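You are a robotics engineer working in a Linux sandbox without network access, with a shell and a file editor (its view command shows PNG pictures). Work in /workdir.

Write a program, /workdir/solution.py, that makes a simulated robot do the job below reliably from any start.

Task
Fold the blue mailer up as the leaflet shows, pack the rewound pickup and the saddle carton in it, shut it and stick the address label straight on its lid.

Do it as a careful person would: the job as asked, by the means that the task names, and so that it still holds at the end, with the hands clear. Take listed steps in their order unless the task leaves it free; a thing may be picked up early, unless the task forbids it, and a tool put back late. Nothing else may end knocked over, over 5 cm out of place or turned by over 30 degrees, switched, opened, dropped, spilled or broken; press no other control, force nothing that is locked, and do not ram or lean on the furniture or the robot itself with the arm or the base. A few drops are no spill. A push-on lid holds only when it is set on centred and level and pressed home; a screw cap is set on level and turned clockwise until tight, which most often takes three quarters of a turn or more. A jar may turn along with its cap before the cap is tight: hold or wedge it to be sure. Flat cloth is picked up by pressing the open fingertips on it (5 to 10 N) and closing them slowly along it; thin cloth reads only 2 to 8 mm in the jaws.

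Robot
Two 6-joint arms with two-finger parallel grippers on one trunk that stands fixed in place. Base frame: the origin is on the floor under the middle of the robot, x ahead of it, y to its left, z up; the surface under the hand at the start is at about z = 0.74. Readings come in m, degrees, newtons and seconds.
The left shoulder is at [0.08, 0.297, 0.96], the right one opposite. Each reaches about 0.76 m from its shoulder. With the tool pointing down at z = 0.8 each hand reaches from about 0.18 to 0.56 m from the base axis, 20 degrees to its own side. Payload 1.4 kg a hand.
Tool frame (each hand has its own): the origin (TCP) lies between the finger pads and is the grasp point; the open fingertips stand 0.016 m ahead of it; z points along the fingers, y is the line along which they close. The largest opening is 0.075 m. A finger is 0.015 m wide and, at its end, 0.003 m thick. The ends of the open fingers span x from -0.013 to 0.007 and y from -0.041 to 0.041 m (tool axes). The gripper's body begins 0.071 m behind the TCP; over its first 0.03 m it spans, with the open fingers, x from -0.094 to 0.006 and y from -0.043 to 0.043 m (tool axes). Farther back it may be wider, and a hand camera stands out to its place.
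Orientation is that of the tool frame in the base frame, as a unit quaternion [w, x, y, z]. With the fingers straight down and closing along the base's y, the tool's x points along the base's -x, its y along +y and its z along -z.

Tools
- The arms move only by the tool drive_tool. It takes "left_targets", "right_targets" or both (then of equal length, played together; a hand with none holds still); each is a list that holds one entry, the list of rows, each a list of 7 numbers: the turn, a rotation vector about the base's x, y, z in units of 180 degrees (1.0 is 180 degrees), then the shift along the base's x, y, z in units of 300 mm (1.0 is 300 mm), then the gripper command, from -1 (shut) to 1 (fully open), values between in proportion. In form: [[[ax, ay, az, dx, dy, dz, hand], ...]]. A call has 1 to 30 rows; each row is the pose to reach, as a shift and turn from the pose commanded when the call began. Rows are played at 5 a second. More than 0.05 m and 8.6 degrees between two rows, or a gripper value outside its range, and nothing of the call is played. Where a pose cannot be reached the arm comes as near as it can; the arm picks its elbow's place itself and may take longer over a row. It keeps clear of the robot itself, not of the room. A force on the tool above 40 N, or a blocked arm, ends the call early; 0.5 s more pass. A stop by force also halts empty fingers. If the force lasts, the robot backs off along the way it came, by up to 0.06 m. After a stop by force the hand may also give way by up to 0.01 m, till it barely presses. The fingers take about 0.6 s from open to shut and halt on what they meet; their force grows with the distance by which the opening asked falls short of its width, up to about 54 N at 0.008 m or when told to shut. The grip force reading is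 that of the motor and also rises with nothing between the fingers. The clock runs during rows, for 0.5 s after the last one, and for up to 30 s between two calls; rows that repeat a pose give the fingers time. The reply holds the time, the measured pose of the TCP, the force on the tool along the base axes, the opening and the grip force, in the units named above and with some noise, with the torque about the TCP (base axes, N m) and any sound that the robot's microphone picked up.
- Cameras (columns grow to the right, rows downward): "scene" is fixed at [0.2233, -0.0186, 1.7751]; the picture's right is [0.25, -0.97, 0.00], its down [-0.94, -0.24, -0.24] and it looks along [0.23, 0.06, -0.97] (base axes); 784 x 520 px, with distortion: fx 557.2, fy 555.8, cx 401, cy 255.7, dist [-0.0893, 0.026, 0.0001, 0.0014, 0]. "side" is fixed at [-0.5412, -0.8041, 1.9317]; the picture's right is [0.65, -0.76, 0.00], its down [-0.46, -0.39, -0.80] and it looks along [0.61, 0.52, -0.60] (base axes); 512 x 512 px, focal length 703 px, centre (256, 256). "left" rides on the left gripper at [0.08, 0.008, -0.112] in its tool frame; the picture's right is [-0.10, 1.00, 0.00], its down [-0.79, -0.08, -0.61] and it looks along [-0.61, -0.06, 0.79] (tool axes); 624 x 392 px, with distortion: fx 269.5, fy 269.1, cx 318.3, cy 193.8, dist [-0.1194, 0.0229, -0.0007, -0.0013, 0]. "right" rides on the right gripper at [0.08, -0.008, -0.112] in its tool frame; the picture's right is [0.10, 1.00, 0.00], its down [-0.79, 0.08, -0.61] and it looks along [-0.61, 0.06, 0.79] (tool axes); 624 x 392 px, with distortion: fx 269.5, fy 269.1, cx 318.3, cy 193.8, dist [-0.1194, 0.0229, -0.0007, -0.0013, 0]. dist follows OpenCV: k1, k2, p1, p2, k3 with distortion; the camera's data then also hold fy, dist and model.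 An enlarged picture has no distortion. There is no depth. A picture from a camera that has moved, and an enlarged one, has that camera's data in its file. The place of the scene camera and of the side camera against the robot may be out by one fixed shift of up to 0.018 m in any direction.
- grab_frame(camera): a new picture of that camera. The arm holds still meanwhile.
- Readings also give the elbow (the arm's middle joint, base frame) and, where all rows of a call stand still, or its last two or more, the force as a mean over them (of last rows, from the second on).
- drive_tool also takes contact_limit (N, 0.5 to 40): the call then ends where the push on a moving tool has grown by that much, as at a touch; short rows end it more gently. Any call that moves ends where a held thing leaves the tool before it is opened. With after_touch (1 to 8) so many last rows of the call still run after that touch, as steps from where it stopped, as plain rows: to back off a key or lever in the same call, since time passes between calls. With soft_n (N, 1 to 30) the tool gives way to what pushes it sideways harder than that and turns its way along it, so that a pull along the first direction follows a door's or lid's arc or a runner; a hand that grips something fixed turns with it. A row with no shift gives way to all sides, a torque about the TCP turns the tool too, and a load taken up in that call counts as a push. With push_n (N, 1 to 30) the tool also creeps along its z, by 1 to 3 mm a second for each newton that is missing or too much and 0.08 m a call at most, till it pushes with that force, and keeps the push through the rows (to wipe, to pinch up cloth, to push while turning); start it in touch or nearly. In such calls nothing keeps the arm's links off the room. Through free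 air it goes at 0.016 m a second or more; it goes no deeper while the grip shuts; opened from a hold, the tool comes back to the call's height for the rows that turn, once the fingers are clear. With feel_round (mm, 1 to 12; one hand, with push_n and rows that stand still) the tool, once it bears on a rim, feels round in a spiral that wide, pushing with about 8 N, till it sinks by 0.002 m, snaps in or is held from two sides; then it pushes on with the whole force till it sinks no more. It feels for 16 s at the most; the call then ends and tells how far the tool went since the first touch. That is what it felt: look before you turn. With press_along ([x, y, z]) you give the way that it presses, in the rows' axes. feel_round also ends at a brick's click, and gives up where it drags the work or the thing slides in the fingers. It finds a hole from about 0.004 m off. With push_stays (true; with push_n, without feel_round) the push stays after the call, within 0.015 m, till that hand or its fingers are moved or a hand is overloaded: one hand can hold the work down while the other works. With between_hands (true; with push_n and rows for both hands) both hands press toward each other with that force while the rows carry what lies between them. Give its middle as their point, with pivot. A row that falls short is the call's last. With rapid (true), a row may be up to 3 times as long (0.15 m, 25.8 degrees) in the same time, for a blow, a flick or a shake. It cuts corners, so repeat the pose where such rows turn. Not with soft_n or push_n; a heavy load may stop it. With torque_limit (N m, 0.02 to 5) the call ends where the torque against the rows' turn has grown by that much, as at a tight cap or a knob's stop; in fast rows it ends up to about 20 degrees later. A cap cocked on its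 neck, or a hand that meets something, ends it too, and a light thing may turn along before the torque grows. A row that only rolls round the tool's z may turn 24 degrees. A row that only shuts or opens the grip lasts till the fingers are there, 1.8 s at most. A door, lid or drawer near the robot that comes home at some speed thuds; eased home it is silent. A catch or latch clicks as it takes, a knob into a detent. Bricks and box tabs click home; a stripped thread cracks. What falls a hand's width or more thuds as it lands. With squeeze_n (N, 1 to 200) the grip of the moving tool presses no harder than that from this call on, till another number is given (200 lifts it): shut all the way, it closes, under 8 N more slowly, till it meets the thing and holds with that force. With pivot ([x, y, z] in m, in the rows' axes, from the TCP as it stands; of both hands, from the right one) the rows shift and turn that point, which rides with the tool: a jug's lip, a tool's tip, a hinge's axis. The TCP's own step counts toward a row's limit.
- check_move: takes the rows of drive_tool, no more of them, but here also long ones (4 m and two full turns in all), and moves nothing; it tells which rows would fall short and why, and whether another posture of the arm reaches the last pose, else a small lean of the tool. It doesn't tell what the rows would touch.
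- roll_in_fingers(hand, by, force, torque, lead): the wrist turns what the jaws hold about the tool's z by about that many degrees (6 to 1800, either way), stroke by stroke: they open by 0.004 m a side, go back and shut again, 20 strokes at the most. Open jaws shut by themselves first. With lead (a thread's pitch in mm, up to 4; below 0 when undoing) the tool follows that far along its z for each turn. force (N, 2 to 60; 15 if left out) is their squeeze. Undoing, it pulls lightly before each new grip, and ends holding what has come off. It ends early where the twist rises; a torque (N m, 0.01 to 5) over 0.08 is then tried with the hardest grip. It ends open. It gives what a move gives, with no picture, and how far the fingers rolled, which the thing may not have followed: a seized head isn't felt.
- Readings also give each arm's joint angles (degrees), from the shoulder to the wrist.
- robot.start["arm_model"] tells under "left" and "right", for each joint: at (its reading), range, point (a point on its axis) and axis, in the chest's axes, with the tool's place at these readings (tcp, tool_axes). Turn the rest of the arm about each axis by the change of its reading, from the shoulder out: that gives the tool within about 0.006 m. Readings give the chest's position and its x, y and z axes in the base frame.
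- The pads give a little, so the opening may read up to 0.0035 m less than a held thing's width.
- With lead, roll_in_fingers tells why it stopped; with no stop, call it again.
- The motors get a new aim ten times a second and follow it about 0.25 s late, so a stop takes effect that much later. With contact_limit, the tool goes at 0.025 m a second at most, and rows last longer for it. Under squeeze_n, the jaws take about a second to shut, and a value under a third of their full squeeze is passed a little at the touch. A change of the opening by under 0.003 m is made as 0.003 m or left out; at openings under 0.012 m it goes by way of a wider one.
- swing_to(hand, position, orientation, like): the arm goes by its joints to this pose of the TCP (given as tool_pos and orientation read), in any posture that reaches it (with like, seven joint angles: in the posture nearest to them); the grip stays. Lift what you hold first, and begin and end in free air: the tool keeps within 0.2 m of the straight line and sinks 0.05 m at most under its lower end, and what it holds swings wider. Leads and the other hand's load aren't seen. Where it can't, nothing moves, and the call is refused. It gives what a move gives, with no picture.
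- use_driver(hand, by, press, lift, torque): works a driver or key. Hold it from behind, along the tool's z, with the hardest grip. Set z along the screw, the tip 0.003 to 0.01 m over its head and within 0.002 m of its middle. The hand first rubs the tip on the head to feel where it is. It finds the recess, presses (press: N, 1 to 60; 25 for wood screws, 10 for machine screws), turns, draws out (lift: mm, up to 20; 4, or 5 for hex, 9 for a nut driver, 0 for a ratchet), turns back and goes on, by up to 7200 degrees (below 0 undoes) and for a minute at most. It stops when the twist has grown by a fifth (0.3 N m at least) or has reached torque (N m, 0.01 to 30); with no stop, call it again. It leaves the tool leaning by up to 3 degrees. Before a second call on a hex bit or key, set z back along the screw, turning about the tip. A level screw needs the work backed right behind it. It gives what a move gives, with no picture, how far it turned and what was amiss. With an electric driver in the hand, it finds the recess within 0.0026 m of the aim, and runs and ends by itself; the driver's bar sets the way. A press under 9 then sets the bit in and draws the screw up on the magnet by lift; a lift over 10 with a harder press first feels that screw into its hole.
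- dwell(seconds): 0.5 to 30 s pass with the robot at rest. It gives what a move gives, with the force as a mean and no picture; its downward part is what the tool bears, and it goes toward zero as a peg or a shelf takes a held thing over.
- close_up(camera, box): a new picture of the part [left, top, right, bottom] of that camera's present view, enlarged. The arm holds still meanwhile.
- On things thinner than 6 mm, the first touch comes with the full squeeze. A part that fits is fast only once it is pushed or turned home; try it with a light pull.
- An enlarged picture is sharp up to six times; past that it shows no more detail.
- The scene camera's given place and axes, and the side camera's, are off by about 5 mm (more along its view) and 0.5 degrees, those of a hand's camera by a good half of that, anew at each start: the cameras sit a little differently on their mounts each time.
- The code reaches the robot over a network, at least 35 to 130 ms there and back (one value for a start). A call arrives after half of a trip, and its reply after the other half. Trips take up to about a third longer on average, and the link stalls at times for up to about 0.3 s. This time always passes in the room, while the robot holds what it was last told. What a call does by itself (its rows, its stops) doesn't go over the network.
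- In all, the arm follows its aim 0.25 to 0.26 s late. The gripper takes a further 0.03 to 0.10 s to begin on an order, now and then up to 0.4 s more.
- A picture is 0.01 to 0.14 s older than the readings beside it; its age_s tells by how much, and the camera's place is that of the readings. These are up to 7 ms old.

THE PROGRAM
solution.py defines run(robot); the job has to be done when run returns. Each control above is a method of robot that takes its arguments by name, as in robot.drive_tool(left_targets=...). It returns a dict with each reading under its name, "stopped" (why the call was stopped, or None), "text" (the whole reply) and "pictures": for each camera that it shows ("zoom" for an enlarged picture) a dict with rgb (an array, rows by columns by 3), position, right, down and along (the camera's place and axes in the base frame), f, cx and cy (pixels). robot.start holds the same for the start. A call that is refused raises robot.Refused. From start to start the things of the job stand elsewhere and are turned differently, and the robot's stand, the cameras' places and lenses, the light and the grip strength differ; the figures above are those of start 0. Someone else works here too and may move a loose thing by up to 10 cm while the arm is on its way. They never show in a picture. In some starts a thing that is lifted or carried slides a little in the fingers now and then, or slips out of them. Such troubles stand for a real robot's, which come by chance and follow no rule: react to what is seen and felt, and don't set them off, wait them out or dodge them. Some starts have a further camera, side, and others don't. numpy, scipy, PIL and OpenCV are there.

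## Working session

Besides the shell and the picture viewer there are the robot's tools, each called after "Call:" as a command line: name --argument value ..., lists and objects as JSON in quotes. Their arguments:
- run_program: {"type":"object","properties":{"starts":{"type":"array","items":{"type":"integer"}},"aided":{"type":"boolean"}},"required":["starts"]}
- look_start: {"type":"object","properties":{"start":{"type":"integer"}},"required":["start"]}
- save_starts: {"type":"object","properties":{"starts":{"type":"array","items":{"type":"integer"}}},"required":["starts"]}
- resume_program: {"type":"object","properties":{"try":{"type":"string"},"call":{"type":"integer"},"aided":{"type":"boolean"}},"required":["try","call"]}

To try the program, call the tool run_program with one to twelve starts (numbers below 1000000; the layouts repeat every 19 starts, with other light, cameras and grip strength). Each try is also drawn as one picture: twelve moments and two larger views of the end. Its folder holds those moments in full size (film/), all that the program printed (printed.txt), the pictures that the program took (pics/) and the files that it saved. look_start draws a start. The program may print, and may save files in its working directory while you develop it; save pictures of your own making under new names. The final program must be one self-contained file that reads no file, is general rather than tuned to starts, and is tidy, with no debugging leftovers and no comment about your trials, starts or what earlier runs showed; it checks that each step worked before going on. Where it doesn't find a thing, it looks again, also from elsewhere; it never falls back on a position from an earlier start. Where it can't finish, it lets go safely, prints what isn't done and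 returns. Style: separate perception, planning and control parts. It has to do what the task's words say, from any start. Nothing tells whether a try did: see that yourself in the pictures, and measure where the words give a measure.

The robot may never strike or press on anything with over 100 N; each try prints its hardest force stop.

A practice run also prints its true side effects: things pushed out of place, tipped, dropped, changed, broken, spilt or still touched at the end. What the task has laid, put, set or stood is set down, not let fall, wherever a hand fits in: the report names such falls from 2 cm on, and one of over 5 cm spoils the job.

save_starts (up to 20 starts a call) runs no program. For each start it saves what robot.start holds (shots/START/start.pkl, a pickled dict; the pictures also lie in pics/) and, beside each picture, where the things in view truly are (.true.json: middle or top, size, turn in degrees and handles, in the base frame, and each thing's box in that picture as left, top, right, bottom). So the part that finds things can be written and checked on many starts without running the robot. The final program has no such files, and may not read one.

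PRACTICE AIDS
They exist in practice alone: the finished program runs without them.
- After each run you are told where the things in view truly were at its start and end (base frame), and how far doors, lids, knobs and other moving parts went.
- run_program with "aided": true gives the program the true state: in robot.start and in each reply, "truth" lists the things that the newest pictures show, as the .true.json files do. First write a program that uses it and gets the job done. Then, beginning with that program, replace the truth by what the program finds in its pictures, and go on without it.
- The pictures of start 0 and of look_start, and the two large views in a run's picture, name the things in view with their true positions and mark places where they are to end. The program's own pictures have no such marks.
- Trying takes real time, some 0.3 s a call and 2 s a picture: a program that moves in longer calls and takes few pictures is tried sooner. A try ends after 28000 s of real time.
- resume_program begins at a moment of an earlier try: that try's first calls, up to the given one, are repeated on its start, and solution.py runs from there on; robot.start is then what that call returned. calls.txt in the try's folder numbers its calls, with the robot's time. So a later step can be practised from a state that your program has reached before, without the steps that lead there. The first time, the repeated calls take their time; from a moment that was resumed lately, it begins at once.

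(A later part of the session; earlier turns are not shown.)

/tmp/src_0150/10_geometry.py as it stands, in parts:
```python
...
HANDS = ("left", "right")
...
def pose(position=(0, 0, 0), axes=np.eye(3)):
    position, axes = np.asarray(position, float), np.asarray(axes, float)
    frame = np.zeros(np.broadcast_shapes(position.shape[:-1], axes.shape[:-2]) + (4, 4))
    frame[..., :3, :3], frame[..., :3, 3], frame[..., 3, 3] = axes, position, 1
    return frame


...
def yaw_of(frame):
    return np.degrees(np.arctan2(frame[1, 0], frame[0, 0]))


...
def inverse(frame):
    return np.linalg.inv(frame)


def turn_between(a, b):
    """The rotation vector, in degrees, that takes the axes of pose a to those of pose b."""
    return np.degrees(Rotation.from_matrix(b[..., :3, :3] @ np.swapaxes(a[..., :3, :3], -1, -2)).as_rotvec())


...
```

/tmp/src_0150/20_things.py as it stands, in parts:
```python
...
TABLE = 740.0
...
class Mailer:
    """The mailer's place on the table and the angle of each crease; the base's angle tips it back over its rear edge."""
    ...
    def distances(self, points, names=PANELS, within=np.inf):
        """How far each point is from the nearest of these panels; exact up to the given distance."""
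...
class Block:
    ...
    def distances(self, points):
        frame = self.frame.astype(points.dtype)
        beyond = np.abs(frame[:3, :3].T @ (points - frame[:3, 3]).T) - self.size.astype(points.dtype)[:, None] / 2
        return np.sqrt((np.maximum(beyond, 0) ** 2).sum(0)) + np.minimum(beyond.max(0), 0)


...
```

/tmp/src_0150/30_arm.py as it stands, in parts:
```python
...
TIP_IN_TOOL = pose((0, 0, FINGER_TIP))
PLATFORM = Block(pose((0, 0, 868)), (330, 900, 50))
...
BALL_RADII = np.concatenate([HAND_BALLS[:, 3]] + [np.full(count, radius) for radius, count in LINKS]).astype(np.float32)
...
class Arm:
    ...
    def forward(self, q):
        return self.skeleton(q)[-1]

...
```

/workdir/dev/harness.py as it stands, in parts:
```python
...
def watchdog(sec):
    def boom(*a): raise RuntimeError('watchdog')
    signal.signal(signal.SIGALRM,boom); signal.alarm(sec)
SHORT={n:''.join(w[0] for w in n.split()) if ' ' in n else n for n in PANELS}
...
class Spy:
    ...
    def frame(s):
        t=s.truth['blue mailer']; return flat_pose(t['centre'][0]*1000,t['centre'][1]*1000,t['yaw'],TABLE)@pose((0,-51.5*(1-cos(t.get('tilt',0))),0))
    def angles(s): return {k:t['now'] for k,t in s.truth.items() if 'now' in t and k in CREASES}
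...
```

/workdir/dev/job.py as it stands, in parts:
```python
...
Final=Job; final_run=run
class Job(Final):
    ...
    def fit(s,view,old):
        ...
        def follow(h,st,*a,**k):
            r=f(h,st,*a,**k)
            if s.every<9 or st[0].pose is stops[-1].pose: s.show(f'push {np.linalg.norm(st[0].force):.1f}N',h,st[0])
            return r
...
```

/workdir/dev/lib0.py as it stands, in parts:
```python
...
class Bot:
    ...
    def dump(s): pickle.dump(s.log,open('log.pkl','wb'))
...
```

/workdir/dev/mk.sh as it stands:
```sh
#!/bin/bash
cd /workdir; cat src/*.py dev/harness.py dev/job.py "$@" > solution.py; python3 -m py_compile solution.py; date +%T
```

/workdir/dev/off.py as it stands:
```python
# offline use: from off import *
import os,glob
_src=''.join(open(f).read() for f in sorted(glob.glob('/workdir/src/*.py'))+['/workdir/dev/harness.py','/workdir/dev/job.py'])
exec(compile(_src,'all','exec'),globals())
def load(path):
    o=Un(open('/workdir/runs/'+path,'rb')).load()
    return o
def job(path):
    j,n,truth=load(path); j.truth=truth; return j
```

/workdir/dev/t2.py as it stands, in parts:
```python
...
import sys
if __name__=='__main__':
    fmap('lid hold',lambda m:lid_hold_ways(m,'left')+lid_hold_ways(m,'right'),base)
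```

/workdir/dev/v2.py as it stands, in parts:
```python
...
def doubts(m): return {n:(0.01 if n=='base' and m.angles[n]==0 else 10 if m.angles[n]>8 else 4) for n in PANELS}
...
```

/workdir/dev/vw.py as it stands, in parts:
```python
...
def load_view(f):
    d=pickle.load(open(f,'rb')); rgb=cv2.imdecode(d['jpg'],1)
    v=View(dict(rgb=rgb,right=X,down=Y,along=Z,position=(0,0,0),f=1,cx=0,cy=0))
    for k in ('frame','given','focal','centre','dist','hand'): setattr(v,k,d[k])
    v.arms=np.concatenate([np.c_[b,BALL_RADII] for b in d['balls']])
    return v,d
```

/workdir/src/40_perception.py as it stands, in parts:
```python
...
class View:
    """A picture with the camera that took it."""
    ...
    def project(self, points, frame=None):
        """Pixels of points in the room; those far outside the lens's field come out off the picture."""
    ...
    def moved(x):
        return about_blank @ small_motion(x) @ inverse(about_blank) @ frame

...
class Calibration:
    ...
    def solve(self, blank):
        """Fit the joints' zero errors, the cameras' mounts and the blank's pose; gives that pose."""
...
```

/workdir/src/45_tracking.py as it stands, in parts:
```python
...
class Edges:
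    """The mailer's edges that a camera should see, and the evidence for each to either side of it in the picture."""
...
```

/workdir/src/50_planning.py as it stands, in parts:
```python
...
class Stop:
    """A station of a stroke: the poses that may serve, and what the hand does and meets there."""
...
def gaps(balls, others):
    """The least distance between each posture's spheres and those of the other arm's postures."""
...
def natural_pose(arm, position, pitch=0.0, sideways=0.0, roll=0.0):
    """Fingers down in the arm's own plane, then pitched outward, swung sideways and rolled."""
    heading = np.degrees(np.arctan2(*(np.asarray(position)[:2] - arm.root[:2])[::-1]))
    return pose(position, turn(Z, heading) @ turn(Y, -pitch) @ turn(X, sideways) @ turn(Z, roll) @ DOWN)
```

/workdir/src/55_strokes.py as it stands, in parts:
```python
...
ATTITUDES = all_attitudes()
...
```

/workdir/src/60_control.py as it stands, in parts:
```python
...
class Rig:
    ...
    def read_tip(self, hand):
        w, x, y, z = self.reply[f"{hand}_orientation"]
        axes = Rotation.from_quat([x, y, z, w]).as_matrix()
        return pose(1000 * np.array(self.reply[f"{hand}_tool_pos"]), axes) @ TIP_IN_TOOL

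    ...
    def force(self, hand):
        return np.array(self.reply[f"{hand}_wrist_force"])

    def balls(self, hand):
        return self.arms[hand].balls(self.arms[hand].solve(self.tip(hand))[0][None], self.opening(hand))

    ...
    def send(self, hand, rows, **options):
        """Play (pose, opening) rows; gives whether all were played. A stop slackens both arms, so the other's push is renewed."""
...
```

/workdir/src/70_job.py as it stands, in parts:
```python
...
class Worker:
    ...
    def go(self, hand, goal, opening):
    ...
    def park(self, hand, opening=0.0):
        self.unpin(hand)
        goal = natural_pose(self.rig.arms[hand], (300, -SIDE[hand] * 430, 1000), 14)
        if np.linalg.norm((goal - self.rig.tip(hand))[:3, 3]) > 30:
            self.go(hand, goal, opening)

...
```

```bash
cd /workdir && cat src/45_tracking.py; cat dev/vw.py dev/t7.py
```

```text
# ======================================================================================
# Perception: the mailer as it is being folded
# ======================================================================================

NAMES = list(PANELS)
MOST_AT_REST = 108
MARK_PANEL, MARK_POINT, MARK_OUTWARD, MARK_CUT = (np.array(column) for column in zip(
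    *((NAMES.index(name), *rest) for name, *rest in outline_marks(4))))
MARK_FLUTED = MARK_CUT & (np.abs(MARK_OUTWARD[:, 1]) > 0.5)


def carries(crease, name):
    """Whether a panel moves when a crease is bent."""
    return name is not None and (name == crease or carries(crease, PANELS[name].parent))


MARK_MOVED_BY = np.array([[carries(crease, name) for crease in NAMES] for name in NAMES])[MARK_PANEL]


def card_depths(mailer, eye, rays, names=PANELS):
    """How far each ray from an eye goes before it meets the card."""
    depths = np.full(len(rays), np.inf)
    for name in names:
        frame = mailer.panel_frames()[name]
        start, ways = (eye - frame[:3, 3]) @ frame[:3, :3], rays @ frame[:3, :3]
        far = (CARD / 2 - start[2]) / (ways[:, 2] + 1e-9)
        inside = ((start[:2] + far[:, None] * ways[:, :2]) @ PANELS[name].normals.T < PANELS[name].limits).all(1)
        depths = np.where(inside & (far > 0), np.minimum(depths, far), depths)
    return depths


class Edges:
    """The mailer's edges that a camera should see, and the evidence for each to either side of it in the picture."""

    def __init__(self, view, mailer, spheres, reach, chosen=True):
        eye, marks = view.frame[:3, 3], np.flatnonzero(chosen & np.ones(len(MARK_CUT), bool))
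        frames = np.array(list(mailer.panel_frames().values()))[MARK_PANEL[marks]]
        middle = (frames[:, :3, :3] @ MARK_POINT[marks, :, None])[..., 0] + frames[:, :3, 3]
        outward, up = (frames[:, :3, :3] @ MARK_OUTWARD[marks, :, None])[..., 0], frames[:, :3, 2]
        facing = np.sign(((eye - middle) * up).sum(1))[:, None] * up
        rim = (unit(eye - middle) * outward).sum(1)
        points = middle + facing * np.where(MARK_CUT[marks] & ~MARK_FLUTED[marks] & (rim > 0), -CARD / 2, CARD / 2)[:, None]
        pixels, normals = edge_normals(view, points, outward - 0.02 * facing, np.cross(outward, up))
        depths, rays = np.linalg.norm(points - eye, axis=1), unit(points - eye)
        seen = view.shows(points, 4) & (rays @ view.frame[:3, 2] > 0.45) & (card_depths(mailer, eye, rays) > depths - 6)
        seen &= (np.abs((rays * up).sum(1)) > 0.06) & ~hidden_by(spheres, eye, rays, depths)
        bare = np.isinf(card_depths(mailer, eye, view.rays(pixels + 3 * normals)))
        stark = bare | (MARK_FLUTED[marks] & (rim * CARD * view.focal[0] / depths > 2))
        neighbours = np.array([mailer.angles[name] for name in NAMES])[MARK_PANEL[marks]]
        on_own_crease = (MARK_OUTWARD[marks] * np.array([PANELS[name].outward for name in NAMES])[MARK_PANEL[marks]]).sum(1) < -0.9
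        seen &= stark | MARK_CUT[marks] | (on_own_crease & (neighbours > 20))
        self.marks, self.points, self.pixels, self.normals, self.stark = (a[seen] for a in (marks, points, pixels, normals, stark))
        self.offsets = np.arange(-int(reach), int(reach) + 0.1, 0.5)
        self.evidence = np.zeros((len(self.marks), len(self.offsets)))
        if len(self.marks):
            places = self.pixels[:, None] + self.normals[:, None] * np.arange(-int(reach) - 1.5, int(reach) + 1.6, 0.5)[:, None]
            blue, shade = sample(view.blue, places), np.log(sample(view.smooth, places)[..., 2])
            (inside, outside), step = (blue[:, :-6], blue[:, 6:]), np.abs(shade[:, :-6] - shade[:, 6:])
            self.evidence = np.nan_to_num((inside > 0.12) * np.where(
                self.stark[:, None], np.clip((inside - outside) / 0.4 - 0.15, 0, 1.5) * (outside < 0.25),
                np.clip(step / 0.25 - 0.2, 0, 0.6) * (outside > 0.12))) ** 2

    def matches(self, width):
        """For each edge point, the likeliest offset of its picture within a width, and the trust in that."""
        weights = self.evidence * np.exp(-0.5 * (self.offsets / width) ** 2)
        total = weights.sum(1)
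        return weights @ self.offsets / (total + 1e-9), total / (total + 0.7)

    def support(self, width):
        """How much speaks for these edges, less what their absence speaks against them."""
        return (self.matches(width)[1] - np.where(self.stark, 0.35, 0.1)).sum()


class Silhouette:
    """Rays through a picture near the mailer, each with what it tells: card (above 0) or none (below 0)."""

    def __init__(self, view, mailer, spheres):
        self.eye, middle = view.frame[:3, 3], mailer.point(0, 40, 30)
        distance = np.linalg.norm(middle - self.eye)
        step = max(int(4 * view.focal[0] / distance), 2)
        rows, columns = np.mgrid[step // 2:view.size[1]:step, step // 2:view.size[0]:step].reshape(2, -1)
        rays, blue = view.rays(np.c_[columns, rows]), view.blue[rows, columns]
        signs = np.where(blue > 0.2, 1.0, np.where(blue < -0.1, -1.0, 0.0))
        keep = np.flatnonzero((signs != 0) & (np.linalg.norm(np.cross(rays, middle - self.eye), axis=1) < 260))
        keep = keep[(signs[keep] > 0) | ~hidden_by(spheres, self.eye, rays[keep], distance + 60)]
        self.rays, self.signs = rays[keep], 0.1 * signs[keep]

    def covered(self, mailer, names=PANELS):
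        return np.isfinite(card_depths(mailer, self.eye, self.rays, names))

    def support(self, mailer):
        return self.signs @ self.covered(mailer)


def track_mailer(view, mailer, spheres, doubts, shift):
    """Fit the mailer's pose, as this camera has it, and its creases to a picture.

    The doubts tell by how many degrees each crease may be off, the shift by how far the whole may be."""
    spread = np.r_[shift, shift, 1.3, 0.6, 0.6, shift / 3, [doubts[name] for name in NAMES]]
    distance = np.linalg.norm(mailer.point(0, 0, 20) - view.frame[:3, 3])
    guess, x = mailer, np.zeros(len(spread))
    for width in np.geomspace(max(1.2 * shift * view.focal[0] / distance, 3), 1.5, 14):
        edges = Edges(view, mailer, spheres, 2.5 * width + 1)
        offsets, trust = edges.matches(width)
        slopes = np.stack([((view.project(edges.points + way) - edges.pixels) * edges.normals).sum(1) for way in np.eye(3)], 1)
        frames = [guess.frame] * 3 + list(mailer.panel_frames().values())
        hinges = [(np.zeros(3), way) for way in np.eye(3)] + [(panel.hinge, panel.axis) for panel in PANELS.values()]
        turns = np.stack([(np.cross(frame[:3, :3] @ axis, edges.points - apply(frame, hinge)) * slopes).sum(1)
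                          for frame, (hinge, axis) in zip(frames, hinges)], 1)
        turns[:, 3:] *= MARK_MOVED_BY[edges.marks]
        jacobian = np.c_[slopes @ guess.frame[:3, :3], np.radians(turns)]
        weighted = jacobian.T * trust / (2 + width) ** 2
        information = weighted @ jacobian + np.diag(spread ** -2.0)
        x += np.linalg.solve(information, weighted @ offsets - x / spread ** 2)
        mailer = Mailer(guess.frame @ small_motion(x), {name: guess.angles[name] + more for name, more in zip(NAMES, x[6:])})
    return Sight(mailer, Edges(view, mailer, spheres, 5), np.sqrt(np.diag(np.linalg.inv(information))), x / spread)


class Sight:
    """The mailer as fitted to a picture, with how well it fits and how sure each crease's angle is."""

    def __init__(self, mailer, edges, errors, surprise):
        self.mailer, self.doubts = mailer, dict(zip(NAMES, errors[6:]))
        self.score = edges.support(1.5) - np.minimum(surprise ** 2, 9).sum() / 2
        matched = edges.matches(1.5)[1][edges.stark] > 0.3
        self.good = matched.sum() > 30 and matched.mean() > 0.65

    def levelled(self, about):
        """The mailer laid level again, turned about a point."""
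        frame = self.mailer.frame
        axes = turn(Z, yaw_of(frame))
        return self.mailer.moved(pose(about - axes @ apply(inverse(frame), about), axes))


def scan_crease(view, silhouette, mailer, spheres, name):
    """The angle of one crease that a picture supports best, wherever the crease is believed to be."""
    moved = [panel for panel in PANELS if carries(name, panel)]
    rest, marks = silhouette.covered(mailer, set(PANELS) - set(moved)), MARK_MOVED_BY[:, NAMES.index(name)]

    def support(angle):
        state = mailer.folded({name: angle})
        return (Edges(view, state, spheres, 7, marks).support(2.5) + silhouette.signs @ (rest | silhouette.covered(state, moved))
                - abs(angle - mailer.angles[name]) / 20)

    return max(range(0, MOST_AT_REST + 1, 4), key=support)


def see_mailer(view, mailer, spheres, doubts):
    """The best fit from several first guesses; creases that are much in doubt are searched all round."""
    def score(sight):
        return sight.score + silhouette.support(sight.mailer)

    silhouette = Silhouette(view, mailer, spheres)
    sight = max((track_mailer(view, mailer, spheres, doubts, shift) for shift in (4, 10)), key=score)
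    if not sight.good:
        sight = max(sight, *(track_mailer(view, mailer.moved(mailer.frame @ flat_pose(*step, 0)), spheres, doubts, 12)
                             for step in itertools.product((-22, 0, 22), (-22, 0, 22), (-7, 7))), key=score)
    for name in [name for name in CREASES if doubts[name] > 9]:
        angle = scan_crease(view, silhouette, sight.mailer, spheres, name)
        if abs(angle - sight.mailer.angles[name]) > 8:
            other = track_mailer(view, sight.mailer.folded({name: angle}), spheres, doubts, 4)
            sight = other if score(other) > score(sight) + 3 else sight
    return sight


import glob
def load_view(f):
    d=pickle.load(open(f,'rb')); rgb=cv2.imdecode(d['jpg'],1)
    v=View(dict(rgb=rgb,right=X,down=Y,along=Z,position=(0,0,0),f=1,cx=0,cy=0))
    for k in ('frame','given','focal','centre','dist','hand'): setattr(v,k,d[k])
    v.arms=np.concatenate([np.c_[b,BALL_RADII] for b in d['balls']])
    return v,d
import sys
exec(open(sys.argv[1]).read()); exec(open('/workdir/dev/vw.py').read())
E=[];t0=time.time()
for f in sorted(glob.glob('/workdir/runs/0[5-7]*/views/*.pkl')):
    v,d=load_view(f); F,A=d['guess']; F=F.copy(); F[2,3]=TABLE-0.5; m=Mailer(F,A)
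    fast={'base':0}
    for sd in SIDE:
        if A[f'{sd} inner']==90: fast|=dict.fromkeys(side_parts(sd),90)
    if len(fast)==11: fast|={'front':89.5,'back':91}
    doubts={n:max(x,2+3*(A[n]>8)) for n,x in d['doubts'].items()}
    s=see_mailer(v,m.folded(fast),v.arms,doubts|dict.fromkeys(fast,1e-6))
    bad={SHORT[k]:f'{s.mailer.angles[k]:.0f}?{s.doubts[k]:.0f}!{a:.0f}' for k,a in d['angles'].items() if k in d['fresh'] and k not in fast and abs(a-s.mailer.angles[k])>9}
    E.append((s.mailer.frame[2,3]-TABLE,getattr(s,'misfit',0),bool(bad),s.good))
    if bad or not s.good or getattr(s,'misfit',0)>0.12: print(f[14:17]+f[-8:-4],(v.hand or 's')[0],int(s.good),round(getattr(s,'misfit',0),2),*[f'{k}={x}' for k,x in bad.items()],end=' | ')
E=np.array(E,float); print('\nz',E[:,0].mean(),E[:,0].std(),'misfit',np.round(np.percentile(E[:,1],(50,90))*100),'bad',E[:,2].sum(),len(E),time.time()-t0)
```

```bash
cd /workdir && sed -n 1,215p src/40_perception.py
```

```text
# ======================================================================================
# Perception: pictures, the flat blank, calibration
# ======================================================================================

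WORK_AREA = np.array([400, -50, TABLE])


class View:
    """A picture with the camera that took it."""

    def __init__(self, picture):
        self.rgb = np.asarray(picture["rgb"])
        left, _, right = np.linalg.svd(np.c_[picture["right"], picture["down"], picture["along"]])
        self.given = pose(1000 * np.asarray(picture["position"]), left @ right)
        self.frame = self.given
        self.focal = np.array([picture["f"], picture.get("fy", picture["f"])], float)
        self.centre = np.array([picture["cx"], picture["cy"]], float) - 0.5
        self.dist = np.array(picture.get("dist", np.zeros(5)), float)
        self.size = np.array(self.rgb.shape[1::-1])
        self.hand = self.motor = None
        self.arms = np.zeros((0, 4))
        self.smooth = cv2.GaussianBlur(self.rgb.astype(np.float32), (0, 0), 0.8) + 6
        self.blue = (self.smooth[..., 2] - self.smooth[..., 0]) / (self.smooth[..., 2] + self.smooth[..., 0])

    def colours(self):
        """Which pixels show each of the colours that matter, judged against the table's own colour."""
        rows, columns = np.nonzero(self.blue[::8, ::8] < -0.15)
        nearest = np.argsort(np.linalg.norm(self.on_level(8 * np.c_[columns, rows], TABLE) - WORK_AREA, axis=1))[:400]
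        table = np.median(self.smooth[8 * rows[nearest], 8 * columns[nearest]], 0) if len(rows) > 9 else (140, 105, 68)
        red, green, blue = np.moveaxis(np.log(self.smooth / table), -1, 0)
        green, blue = green - red, blue - red
        colours = {"table": (np.abs(green) < 0.07) & (np.abs(blue) < 0.2) & (red > -0.65),
                   "blue": green > 0.5,
                   "white": (red > 0.05) & (blue > 0.4) & (green < 0.5),
                   "dark": (green < 0.5) & ((red < -0.75) | ((red < -0.3) & (blue > 0.35))),
                   "yellow": (green > 0.03) & (blue < -0.33)}
        colours |= {"print": colours["dark"] | colours["yellow"], "paper": (blue > 0.4) & ~colours["dark"],
                    "ground": colours["table"] | colours["blue"]}
        free = ~hidden_by(self.arms, self.frame[:3, 3], self.rays(np.mgrid[:self.size[1]:4, :self.size[0]:4][::-1].reshape(2, -1).T), 2000)
        free = cv2.resize(free.reshape(-(-self.size[1] // 4), -1).astype(np.float32), tuple(self.size))
        return {name: mask * free for name, mask in colours.items()}

    def project(self, points, frame=None):
        """Pixels of points in the room; those far outside the lens's field come out off the picture."""
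        frame = self.frame if frame is None else frame
        local = (np.asarray(points, float) - frame[:3, 3]) @ frame[:3, :3]
        depth = np.maximum(local[..., 2], 1.0)
        x, y = local[..., 0] / depth, local[..., 1] / depth
        r2 = np.minimum(x * x + y * y, 3.2)
        k1, k2, p1, p2, k3 = self.dist
        radial = 1 + k1 * r2 + k2 * r2 ** 2 + k3 * r2 ** 3
        near = r2 < 3.2
        bent = np.stack([x * radial + near * (2 * p1 * x * y + p2 * (r2 + 2 * x * x)),
                         y * radial + near * (p1 * (r2 + 2 * y * y) + 2 * p2 * x * y)], -1)
        return bent * self.focal + self.centre

    def rays(self, pixels):
        if not len(pixels):
            return np.zeros((0, 3))
        matrix = np.array([[self.focal[0], 0, self.centre[0]], [0, self.focal[1], self.centre[1]], [0, 0, 1]])
        stop = (cv2.TERM_CRITERIA_COUNT, 20, 0)
        flat = cv2.undistortPointsIter(np.asarray(pixels, float).reshape(-1, 1, 2), matrix, self.dist, None, None, stop)
        return unit(np.c_[flat[:, 0], np.ones(len(flat))] @ self.frame[:3, :3].T)

    def on_level(self, pixels, height):
        rays = self.rays(pixels)
        return self.frame[:3, 3] + rays * ((height - self.frame[2, 3]) / rays[:, 2:])

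    def shows(self, points, margin=0):
        pixels = self.project(points)
        return ((pixels >= margin) & (pixels < self.size - margin)).all(-1)

    def top_view(self, image, plane, reach, step):
        """The image laid onto a plane: rows along its Y, columns along its X, from -reach to reach."""
        line = np.arange(-reach, reach + 0.1 * step, step)
        grid = np.stack([*np.meshgrid(line, line), np.zeros((len(line),) * 2)], -1)
        return sample(image, self.project(apply(plane, grid)))


def sample(image, pixels):
    pixels = np.clip(pixels, -9, 9999).astype(np.float32)
    return cv2.remap(image, pixels[..., 0], pixels[..., 1], cv2.INTER_LINEAR,
                     borderMode=cv2.BORDER_CONSTANT, borderValue=(np.nan,) * 4)


def hidden_by(spheres, eye, rays, depths):
    """Which rays pass through one of the spheres (x, y, z, radius) before they end."""
    along = rays @ (spheres[:, :3] - eye).T
    beside = ((spheres[:, :3] - eye) ** 2).sum(1) - along ** 2
    return ((beside < (spheres[:, 3] + 0.012 * along) ** 2) & (along > 1.2 * spheres[:, 3]) & (along < np.reshape(depths, (-1, 1)) + spheres[:, 3])).any(1)


def outline_marks(step):
    """Points along the panels' edges: (panel, point in the flat blank, outward direction, is it a cut edge)."""
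    marks = []
    flat = Mailer(np.eye(4))
    for name, panel in PANELS.items():
        for a, b in zip(panel.outline, np.roll(panel.outline, -1, 0)):
            length = np.linalg.norm(b - a)
            if length < 6:
                continue
            along = (b - a) / length
            outward = np.array([along[1], -along[0], 0])
            count = max(1, int((length - 4) / step))
            for s in 2 + (np.arange(count) + 0.5) * (length - 4) / count:
                point = np.array([*(a + along * s), CARD / 2])
                marks.append((name, point, outward, flat.distances(point[None] + 4 * outward)[0] > 2))
    return marks


BLANK_EDGE = np.array([(point, outward) for _, point, outward, cut in outline_marks(5) if cut])


def box_corners(size, middle=(0, 0, 0)):
    return np.array(list(itertools.product((-0.5, 0.5), repeat=3))) * size + middle


def card_figure(mailer):
    """A figure is a list of (colour, corner points) that describes a thing as it stands on the table."""
    frames = mailer.moved(np.eye(4)).panel_frames()
    return [("blue", apply(frames[name], np.c_[panel.outline, np.full(len(panel.outline), CARD)])) for name, panel in PANELS.items()]


def label_figure(frame):
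    return [("white", apply(frame, box_corners(SIZES["label"])))]


FIGURES = {
    "blank": card_figure(Mailer(np.eye(4))),
    "pickup": [("dark", box_corners(SIZES["pickup"], (0, 0, 8)))],
    "carton": [("print", box_corners(SIZES["carton"], (0, 0, 8.5))), ("yellow", box_corners((60, 14, 0), (0, 0, 17)))],
    "feeder": [("dark", box_corners(SIZES["feeder"], (0, 0, 37.5))), *label_figure(pose(LABEL_ON_FEEDER))],
    "leaflet": [("paper", box_corners((430, 50, 0), (0, 25, 0)) @ turn(X, LEAFLET_SLOPE).T)],
}


def search_figure(view, figure, near, reach, yaws, step=3.0):
    """The pose on the table at which a thing's colours best match a picture, and the share that matches."""
    eye, near = view.frame[:3, 3], np.asarray(near)[:2]

    def shadow(points, yaw):
        rays = apply(flat_pose(*near, yaw, TABLE), points) - eye
        return (eye + rays * (TABLE - eye[2]) / rays[:, 2:])[:, :2] - near

    shadows = [[shadow(points, yaw) for _, points in figure] for yaw in yaws]
    half = int(max(np.abs(part).max() for parts in shadows for part in parts) / step + 14 / step) + 1
    reach = step * int(reach / step)
    names = sorted({colour for colour, _ in figure})
    *seen, ground = (np.nan_to_num(view.top_view(view.colours[colour], pose((*near, TABLE)), reach + half * step, step))
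                     for colour in names + ["table" if names in (["blue"], ["paper"]) else "ground"])
    evidence = [image - ground for image in seen] + [ground - np.max(seen, 0)]
    best = (-np.inf, None)
    for yaw, parts in zip(yaws, shadows):
        paint = np.zeros((2 * half + 1,) * 2, np.uint8)
        for (colour, _), part in zip(figure, parts):
            corners = np.round((part / step + half) * 16).astype(np.int32)
            cv2.fillConvexPoly(paint, cv2.convexHull(corners), names.index(colour) + 1, shift=4)
        paint[(cv2.dilate(paint, np.ones((2 * int(9 / step) + 1,) * 2)) > 0) & (paint == 0)] = len(evidence)
        scores = sum(cv2.matchTemplate(image, (paint == i + 1).astype(np.float32), cv2.TM_CCORR) for i, image in enumerate(evidence))
        _, score, _, (column, row) = cv2.minMaxLoc(scores / np.count_nonzero(paint))
        if score > best[0]:
            best = (score, flat_pose(near[0] + column * step - reach, near[1] + row * step - reach, yaw, TABLE))
    return best[1], best[0]


def find_figure(view, figure, near, reach, yaws):
    """Search for a thing, then settle its pose finely; None if nothing in the picture is like it."""
    frame, score = search_figure(view, figure, near, reach, yaws)
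    for reach, yaws, step in ((21, np.arange(-8, 9, 2), 1.5), (4, np.arange(-2, 2.1, 0.5), 0.7)):
        frame, score = search_figure(view, figure, frame[:2, 3], reach, yaw_of(frame) + yaws, step)
    return frame if score > 0.4 else None


def table_edges(view):
    """How near to the robot (x) and how far to the left (y) the table is seen to reach."""
    line = np.arange(-600, 601, 2.5)
    top = np.nan_to_num(view.top_view(view.colours["ground"], pose(WORK_AREA), 600, 2.5))
    along_y, along_x = top[:, np.abs(line) < 140].mean(1), top[np.abs(line) < 260].mean(0)
    return WORK_AREA[0] + line[np.argmax(along_x > 0.6)], WORK_AREA[1] + line[::-1][np.argmax(along_y[::-1] > 0.6)]


def edge_normals(view, points, outward, along, frame=None):
    """Pixels of edge points and the directions across the edge in the picture."""
    pixels = view.project(points, frame)
    tangent = unit(view.project(points + along, frame) - pixels + 1e-9)
    normals = np.stack([tangent[:, 1], -tangent[:, 0]], -1)
    flip = ((view.project(points + outward, frame) - pixels) * normals).sum(-1) < 0
    return pixels, np.where(flip[:, None], -normals, normals)


def blank_edges(view, blank, frame, reach):
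    """Where the flat blank's edges show in a picture: their points on the blank, pixels and normals."""
    local, outward = BLANK_EDGE[:, 0].copy(), BLANK_EDGE[:, 1] @ blank[:3, :3].T
    facing = ((frame[:3, 3] - apply(blank, local)) * outward).sum(-1) > 0
    local[:, 2] = np.where(facing, 0, CARD)
    pixels, normals = edge_normals(view, apply(blank, local), outward, np.cross(outward, Z), frame)
    steps = np.arange(-reach - 3, reach + 3.1, 0.5)
    blue = sample(view.blue, pixels[:, None] + normals[:, None] * steps[:, None])
    fall = np.where((blue[:, :-12] > 0.12) & (blue[:, 12:] < -0.12), blue[:, 4:-8] - blue[:, 8:-4], 0)
    window = np.clip(fall.argmax(1)[:, None] + np.arange(-3, 4), 0, fall.shape[1] - 1)
    weights = np.take_along_axis(fall, window, 1) ** 2 + 1e-9
    found = pixels + normals * ((steps[6:-6][window] * weights).sum(1) / weights.sum(1))[:, None]
    seen = fall.max(1) > 0.1
    return local[seen], found[seen], normals[seen]


def edge_errors(view, edges, blank, frame):
    local, found, normals = edges
    return ((view.project(apply(blank, local), frame) - found) * normals).sum(-1)


def fit_camera(view, blank, frame):
    """Move a camera until the blank's outline matches its picture; gives the pose and the edges."""
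    scale = np.array([20, 20, 20, 4, 4, 4.0])
```

```bash
cd /workdir && cat > dev/t8.py <<'E'
# tracker evaluation: python3 dev/t8.py 'glob' [show list]
import sys; sys.path.insert(0,'/workdir/dev')
from off import *
exec(open('/workdir/dev/vw.py').read())
def refit(f):
    v,d=load_view(f); j=Final.__new__(Final); j.mailer=m=Mailer(*d['guess']); j.doubts=dict(d['doubts']); j.fast=d['fast']; j.packed=d['packed']
    class R:
        def tip(s,h): return pose(v.frame[:3,3]+120*v.frame[:3,2])
    j.rig=R(); ok=j.fit(v,m); return v,d,j,ok
def draw(v,m,col,img):
    e=Edges(v,m,v.arms,1)
    for p in e.pixels: cv2.circle(img,tuple(int(x) for x in p+0.5),1,col,-1)
if __name__=='__main__':
    if sys.argv[1]=='show':
        ims=[]
        for n in sys.argv[2:]:
            r,s,c=n.split('/'); v,d,j,ok=refit(f'/workdir/runs/{r}_start{s}/views/{c}.pkl'); img=(255*(v.rgb/255)**0.7).astype(np.uint8)[:,:,::-1].copy(); raw=img.copy()
            draw(v,j.mailer,(0,0,255),img); ims.append(cv2.resize(img,(624,392)))
            print(n,ok,{SHORT[k]:f'{a:.0f}?{j.doubts[k]:.0f}!{d["angles"][k]:.0f}g{d["guess"][1][k]:.0f}?{d["doubts"][k]:.0f}' for k,a in j.mailer.angles.items() if abs(a-d['angles'][k])>5})
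        ims+=[0*ims[0]]*(len(ims)%2); cv2.imwrite('/tmp/v.png',np.vstack([np.hstack(ims[i:i+2]) for i in range(0,len(ims),2)]))
    else:
        E=[]; t0=time.time()
        for f in sorted(sum((glob.glob(f'/workdir/runs/{g}/views/*.pkl') for g in sys.argv[1:]),[])):
            v,d,j,ok=refit(f); A=j.mailer.angles; T=d['angles']; G=d['guess'][1]
            bad={SHORT[k]:f'{A[k]:.0f}?{j.doubts[k]:.0f}!{a:.0f}g{G[k]:.0f}' for k,a in T.items() if k in d['fresh'] and k not in j.fast and abs(a-A[k])>9 and 'top' not in k and 'inner' not in k and abs(a-A[k])>abs(a-G[k])-3 and abs(A[k]-G[k])>5}
            m=inverse(j.mailer.frame)@d['truth']; off=np.linalg.norm(m[:2,3])>8 or abs(yaw_of(m))>3
            E.append((bool(bad),not ok,off))
            if bad or not ok: print(f.split('/')[3].replace('_start','/')+f[-8:-4],(v.hand or 's')[0],'' if ok else 'UNSEEN',*[f'{k}={x}' for k,x in bad.items()],end=' | ')
        print('\nbad, unseen, off',np.sum(E,0),len(E),time.time()-t0)
E
python3 dev/t8.py '081_start9' '081_start7' '081_start1'; python3 dev/t8.py show 081/9/113 081/9/228 081/9/210 081/9/257 081/3/217 081/3/183
```

```text
081/9/113 r  rbe=34?2!9g20 | 
bad, unseen, off [1 0 0] 88 39.004966020584106
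081/9/113 True {'rbe': '34?2!9g20?12'}
081/9/228 True {'front': '82?3!117g77?12', 'lt': '18?9!6g22?12', 'li': '10?9!25g14?12', 'rfe': '92?12!98g92?12'}
081/9/210 True {'lt': '23?8!6g20?12', 'li': '8?9!20g4?12'}
081/9/257 True {'lfe': '100?2!92g90?12', 'lt': '23?8!7g19?12', 'li': '17?8!26g8?12'}
081/3/217 False {'lt': '90?0!80g90?0', 'li': '90?0!99g90?0', 'rt': '30?12!11g30?12', 'ri': '6?8!19g6?8'}
081/3/183 True {'lbe': '103?3!81g75?12', 'lt': '20?4!11g20?8', 'li': '5?4!15g4?5'}
```

View /tmp/v.png

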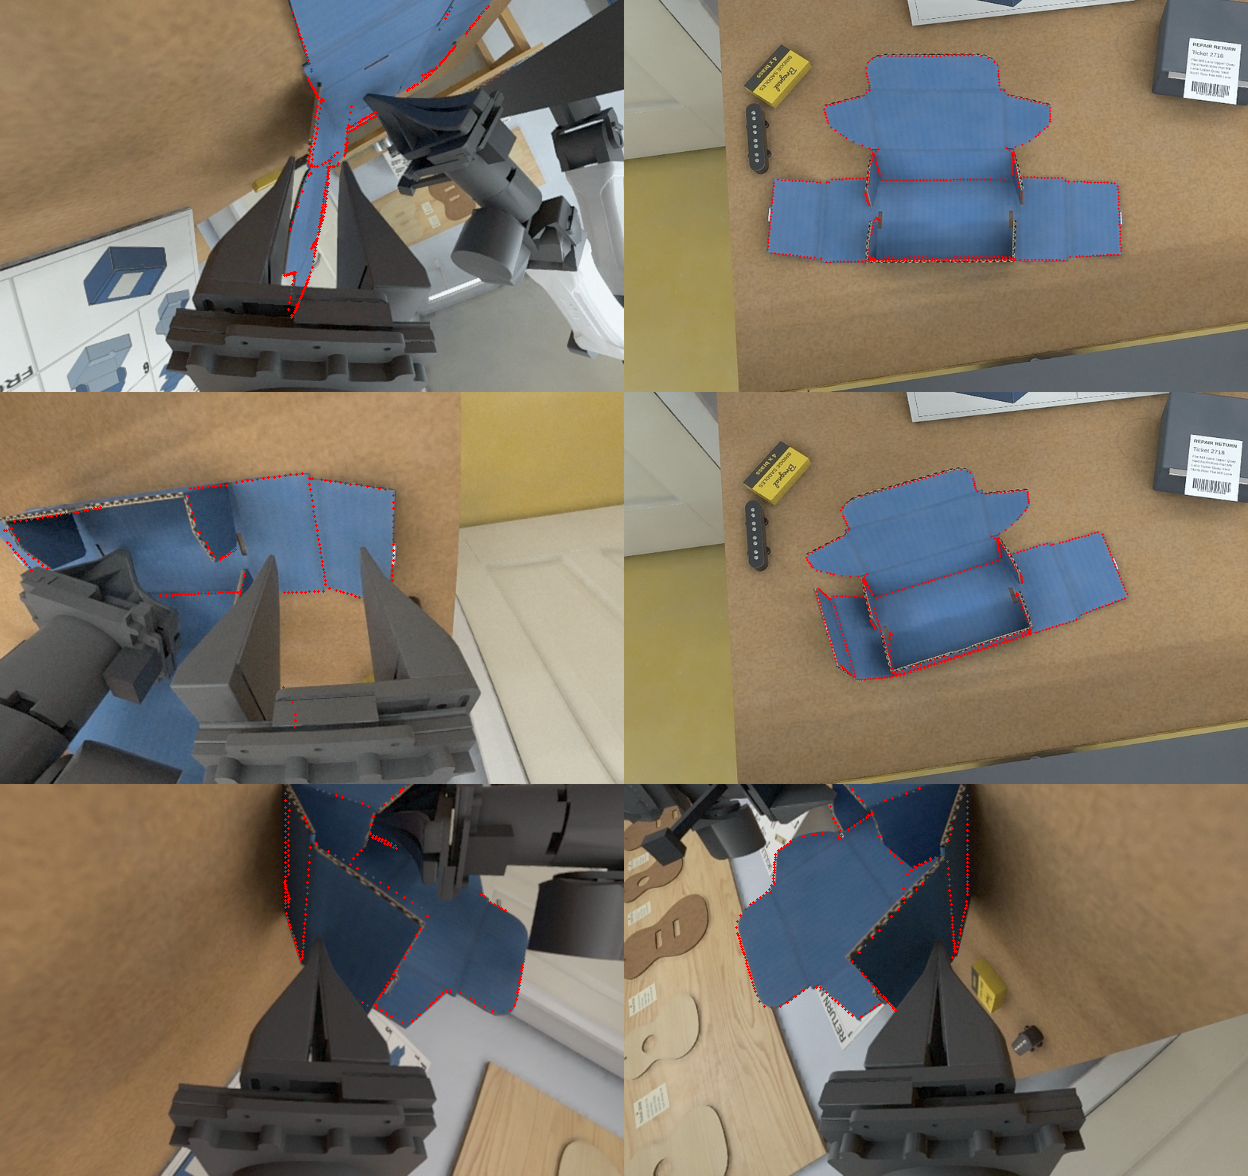

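```bash
cd /workdir && cat > dev/x.py <<'E'
def run(robot):
    watchdog(300); j=Job(robot); rig=j.rig; h='right'; arm=rig.arms[h]
    def show(t): print(t,'time',rig.reply['time'],*[f'{k[0]} cmd-read {(rig.command[k]-rig.read_tip(k))[:3,3]} at {rig.read_tip(k)[:3,3]}' for k in HANDS])
    j.park('left')
    p=natural_pose(rig.arms['left'],(450,150,745),10); j.mailer=j.mailer.moved(pose((2000,0,TABLE))); j.go('left',pose(20*Z)@p,0); rig.follow('left',[Stop(p,j.mailer,0,-20*Z,speed=30)],3); show('pin')
    A=natural_pose(arm,(330,-200,880),0); j.go(h,A,0); rig.follow(h,[Stop(A,j.mailer)],4); show('A')
    rows=[(pose((-d,0,0))@rig.command[h],0) for d in (30,60,90,120,150,180,210,180,150,120,90,60,30,0,0,0)]
    c=rig.command[h]; rig.send(h,rows); print(rig.reply['text'][-330:]); show('after')
    rig.command[h]=rig.read_tip(h); B=natural_pose(arm,(330,-200,880),0); rig.follow(h,[Stop(B,j.mailer)],4); show('B')
    r=rig.reply; t=rig.command[h]@inverse(TIP_IN_TOOL); x,y,z,w=Rotation.from_matrix(t[:3,:3]).as_quat()
    rig.reply=rig.robot.swing_to(hand=h,position=(t[:3,3]/1000).tolist(),orientation=[w,x,y,z],like=r['right_joint angles']); print(rig.reply['text'][-200:]); show('swung'); print(rig.force('left'))
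    rig.follow(h,[Stop(pose(30*Y)@B,j.mailer)],4); show('C'); rig.follow(h,[Stop(B,j.mailer)],4); show('B')
    rig.follow('left',[Stop(p,j.mailer,0),Stop(pose(30*Z)@p,j.mailer,0)],3); show('unpin')
E
dev/mk.sh dev/x.py
```

```text
02:13:20
```

Call:
run_program --starts '[10]' --aided true

```text
start 10: the program ran to its end; ended at 28 s after 11 calls; force stops 0; side effects: none; picture: runs/082_start10/film.png
truly, at the start (base frame, m): blue mailer middle [0.341, -0.142, 0.741], turned -83.0 degrees; rewound pickup middle [0.349, 0.169, 0.748], turned 118.0 degrees; blue mailer inside top [0.345, -0.142, 0.743], turned -83.0 degrees; saddle carton middle [0.472, 0.221, 0.748], turned 7.0 degrees; address label middle [0.416, -0.404, 0.815], turned -108.0 degrees; blue mailer right wall top middle [0.358, -0.286, 0.741], turned to -0.0 degrees (shut 90.0, open 0.0); blue mailer right inner wall middle [0.362, -0.317, 0.741], turned to -0.0 degrees (shut 90.0, open 0.0); blue mailer right outer wall middle [0.355, -0.254, 0.741], turned to -0.0 degrees (shut 90.0, open 0.0); blue mailer right back ear middle [0.432, -0.234, 0.741], turned to 0.0 degrees (shut 90.0, open 0.0); blue mailer right front ear middle [0.275, -0.253, 0.741], turned to -0.0 degrees (shut 90.0, open 0.0); label feeder middle [0.457, -0.417, 0.777], turned -108.0 degrees; blue mailer left inner wall middle [0.32, 0.033, 0.741], turned to -0.0 degrees (shut 90.0, open 0.0); blue mailer left wall top middle [0.324, 0.002, 0.741], turned to -0.0 degrees (shut 90.0, open 0.0); blue mailer right lid wing middle [0.511, -0.216, 0.741], turned to 0.0 degrees (shut 90.0, open 0.0); blue mailer back wall middle [0.421, -0.133, 0.741], turned to -0.0 degrees (shut 90.0, open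 0.0); blue mailer front wall middle [0.262, -0.152, 0.741], turned to 0.0 degrees (shut 90.0, open 0.0)
truly, at the end (base frame, m): blue mailer middle [0.341, -0.142, 0.741], turned -83.0 degrees; rewound pickup middle [0.349, 0.169, 0.748], turned 118.0 degrees; blue mailer inside top [0.345, -0.142, 0.743], turned -83.0 degrees; saddle carton middle [0.472, 0.221, 0.748], turned 7.0 degrees; address label middle [0.416, -0.404, 0.815], turned -108.0 degrees; blue mailer right outer wall middle [0.355, -0.254, 0.741], turned to -0.0 degrees (shut 90.0, open 0.0); blue mailer right front ear middle [0.275, -0.253, 0.741], turned to -0.0 degrees (shut 90.0, open 0.0); blue mailer front wall middle [0.262, -0.152, 0.741], turned to 0.0 degrees (shut 90.0, open 0.0); blue mailer right wall top middle [0.358, -0.286, 0.741], turned to -0.0 degrees (shut 90.0, open 0.0); blue mailer left inner wall middle [0.32, 0.033, 0.741], turned to -0.0 degrees (shut 90.0, open 0.0); blue mailer right back ear middle [0.432, -0.234, 0.741], turned to 0.0 degrees (shut 90.0, open 0.0); blue mailer back wall middle [0.421, -0.133, 0.741], turned to -0.0 degrees (shut 90.0, open 0.0); blue mailer left back ear middle [0.408, -0.031, 0.741], turned to 0.0 degrees (shut 90.0, open 0.0); blue mailer left lid wing middle [0.489, -0.031, 0.741], turned to 0.0 degrees (shut 90.0, open 0.0); blue mailer right inner wall middle [0.362, -0.317, 0.741], turned to -0.0 degrees (shut 90.0, open 0.0); blue mailer left wall top middle [0.324, 0.002, 0.741], turned to -0.0 degrees (shut 90.0, open 0.0)
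truly, parts that move: blue mailer right wall top turns from 90 (shut) to 0 (open) degrees: -0 at the start, -0 to -0 on the way, -0 at the end; blue mailer right inner wall turns from 90 (shut) to 0 (open) degrees: -0 at the start, -0 to -0 on the way, -0 at the end; blue mailer right outer wall turns from 90 (shut) to 0 (open) degrees: -0 at the start, -0 to -0 on the way, -0 at the end; blue mailer right back ear turns from 90 (shut) to 0 (open) degrees: 0 at the start, 0 to 0 on the way, 0 at the end; blue mailer right front ear turns from 90 (shut) to 0 (open) degrees: -0 at the start, -0 to -0 on the way, -0 at the end; blue mailer left inner wall turns from 90 (shut) to 0 (open) degrees: -0 at the start, -0 to -0 on the way, -0 at the end; blue mailer left wall top turns from 90 (shut) to 0 (open) degrees: -0 at the start, -0 to -0 on the way, -0 at the end; blue mailer right lid wing turns from 90 (shut) to 0 (open) degrees: 0 at the start, 0 to 0 on the way, 0 at the end
pin time 11.1 l cmd-read [-24.5   8.6 -36.7] at [433.9 157.  738.3] r cmd-read [-0.1  0.1  0. ] at [ 361.  -290.9  939.6]
A time 14.3 l cmd-read [-24.5   8.6 -36.7] at [433.9 157.  738.3] r cmd-read [ 0.6 -0.6  1.3] at [ 330.  -199.2  881. ]
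03]
right_opening: 0.0
right_grasp_force: 40.4
right_joint angles: [20.5, 14.6, 0.0, 106.1, 58.3, 90.1, 0.1]
right_elbow: [0.141, -0.2699, 1.2149]
right joints allow a turn about the tool's z of: [120.0, -120.0]
chest position: [-0.0002, -0.0002, 0.96]
chest axes: [[1.0, 0.0, 0.0002], [0.0, 1.0, 0.0001], [-0.0002, -0.0001, 1.0]]
after time 18.0 l cmd-read [-24.5   8.6 -36.7] at [433.9 157.  738.3] r cmd-read [ 0.5 -0.2 -2.5] at [ 330.1 -199.6  884.8]
B time 19.6 l cmd-read [-24.5   8.6 -36.7] at [433.9 157.  738.3] r cmd-read [-0.   0.5  0.7] at [ 330.6 -200.3  881.6]
: [20.4, 15.5, 0.0, 105.8, 58.3, 90.0, 0.0]
right_elbow: [0.145, -0.2681, 1.2139]
chest position: [-0.0002, -0.0002, 0.96]
chest axes: [[1.0, 0.0, 0.0002], [0.0, 1.0, 0.0001], [-0.0002, -0.0001, 1.0]]
swung time 20.3 l cmd-read [-24.5   8.6 -36.7] at [433.9 157.  738.3] r cmd-read [-0.5 -0.2  0.6] at [ 331.1 -199.6  881.7]
[-1.   0.7 17.3]
C time 22.5 l cmd-read [-24.5   8.6 -36.7] at [433.9 157.  738.3] r cmd-read [0.1 1.3 0.2] at [ 330.5 -171.   882.4]
B time 24.7 l cmd-read [-24.5   8.7 -36.7] at [433.9 156.9 738.3] r cmd-read [-0.3 -1.   1.3] at [ 330.9 -198.8  881. ]
unpin time 27.8 l cmd-read [ 2.2 -1.1  3.9] at [450.5 150.1 776.2] r cmd-read [-0.3 -0.9  1.3] at [ 330.9 -198.9  881. ]
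```

```bash
cd /workdir && cat > /tmp/a.py <<'E'
import sys; sys.path.insert(0,'/workdir/dev')
from off import *
import json
ims=[]
for cam in ('scene','side'):
    d=json.load(open(f'start0/pics/000_{cam}.json')); d['rgb']=cv2.imread(f'start0/pics/000_{cam}.png')[:,:,::-1]
    v=View(d); img=np.ascontiguousarray((255*(v.rgb/255)**0.6).astype(np.uint8)[:,:,::-1])
    for x,col in ((165,(0,0,255)),(130,(0,255,0)),(100,(255,0,0))):
        for z in (893,843):
            for p in v.project([(x,y,z) for y in range(-450,451,20)]): cv2.circle(img,tuple(int(a) for a in p),1,col,-1)
    ims.append(cv2.resize(img,(int(img.shape[1]*600/img.shape[0]),600)))
cv2.imwrite('/tmp/v.png',np.hstack(ims))
E
python3 /tmp/a.py
```

```text
(no output)
```

View /tmp/v.png

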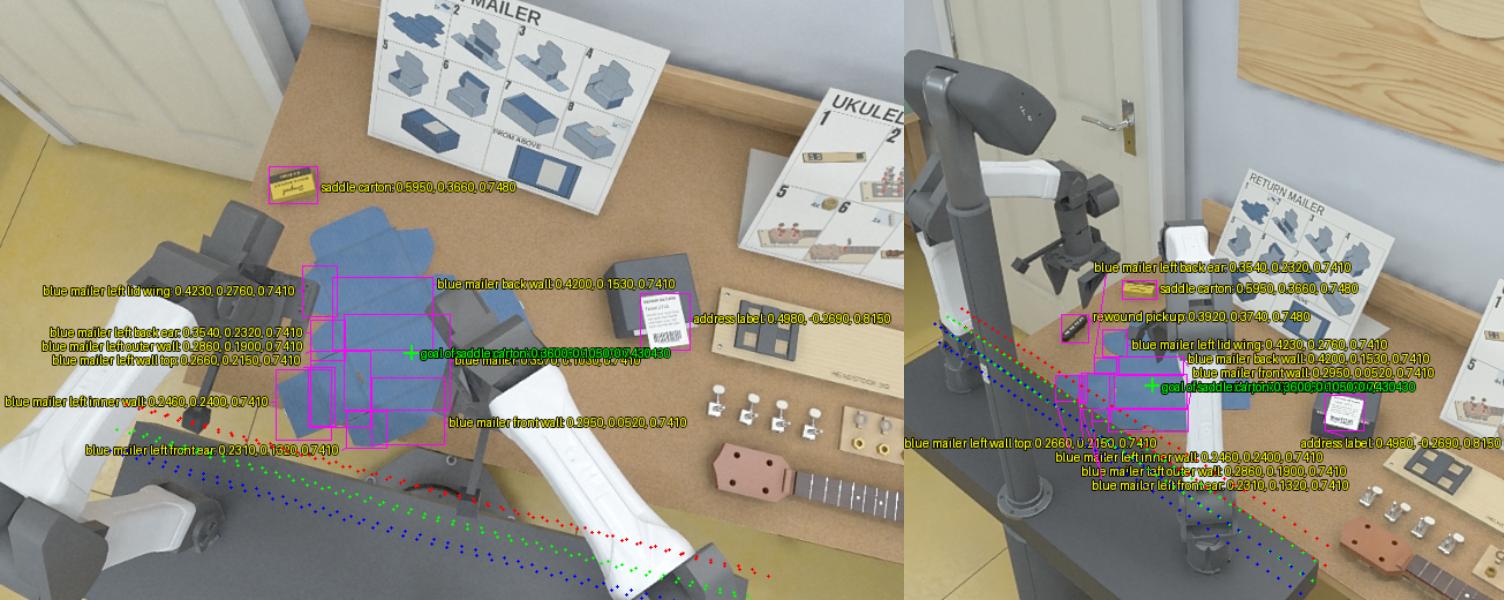

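```bash
cd /workdir && cat > dev/x.py <<'E'
def run(robot):
    watchdog(550); j=Job(robot); rig=j.rig; h='right'; arm=rig.arms[h]; j.mailer=j.mailer.moved(pose((2000,0,TABLE)))
    j.park('left'); j.go(h,natural_pose(arm,(420,-150,900),0),0); rnd=np.random.default_rng(1); out=[]
    def ask(tips):
        start=rig.command[h]@inverse(TIP_IN_TOOL); tools=np.array(tips)@inverse(TIP_IN_TOOL)
        T=np.c_[turn_between(start,tools)/180,(tools-start)[:,:3,3]/300,[-1]*len(tips)]
        try: return robot.check_move(right_targets=[T.tolist()])['text']
        except robot.Refused as e: return 'REFUSED '+str(e)
    def sample(n,lo,hi,dist,d0,d1,away):
        P=pose(rnd.uniform(lo,hi,(n,3)),ATTITUDES[rnd.integers(len(ATTITUDES),size=n)]); q,sl=arm.solve(P); q2,s2=arm.solve(pose(away)@P)
        k=np.flatnonzero((sl>8)&(s2>8)&(np.abs(q[:,5])<1.9)); d=dist(arm.balls(q[k],0.0)); d2=dist(arm.balls(q2[k],0.0)); k=k[(d>d0)&(d<d1)&(d2>35)]; return P[k],q[k],q2[k]
    def probe(kind,P,Q,Q2,n,left=None):
        q0=arm.solve(rig.command[h])[0]
        for T,q,q2 in list(zip(P,Q,Q2))[:n]:
            tips=[arm.forward(q0+(q2-q0)*s) for s in (0.33,0.66,1)]+[T]; t=ask(tips); out.append((kind,q,t,left))
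    plat=lambda b:(PLATFORM.distances(b.reshape(-1,3)).reshape(len(b),-1)-BALL_RADII)[:,:-19].min(1)
    probe('plat',*sample(30000,(180,-250,700),(400,120,860),plat,-30,16,(90,0,30)),380)
    for p in ((380,20,790,10,0,0),(400,40,790,20,-20,-80),(360,10,790,0,20,60)):
        j.go('left',natural_pose(rig.arms['left'],p[:3],*p[3:]),0); ql=rig.arms['left'].solve(rig.command['left'])[0]; others=rig.arms['left'].balls(ql[None],0.0)
        j.go(h,natural_pose(arm,(380,-260,900),0),0)
        probe('arm',*sample(9000,(280,-170,750),(480,40,860),lambda b:np.minimum(gaps(b,others),np.where(plat(b)<20,-99,999)),-12,24,(0,-110,20)),130,ql)
    pickle.dump((out,{k:(a.root,a.limits) for k,a in rig.arms.items()}),open('probe.pkl','wb')); print(len(out),out[0][2],out[1][2],out[-1][2],sep='\n')
E
dev/mk.sh dev/x.py
```

```text
02:14:53
```

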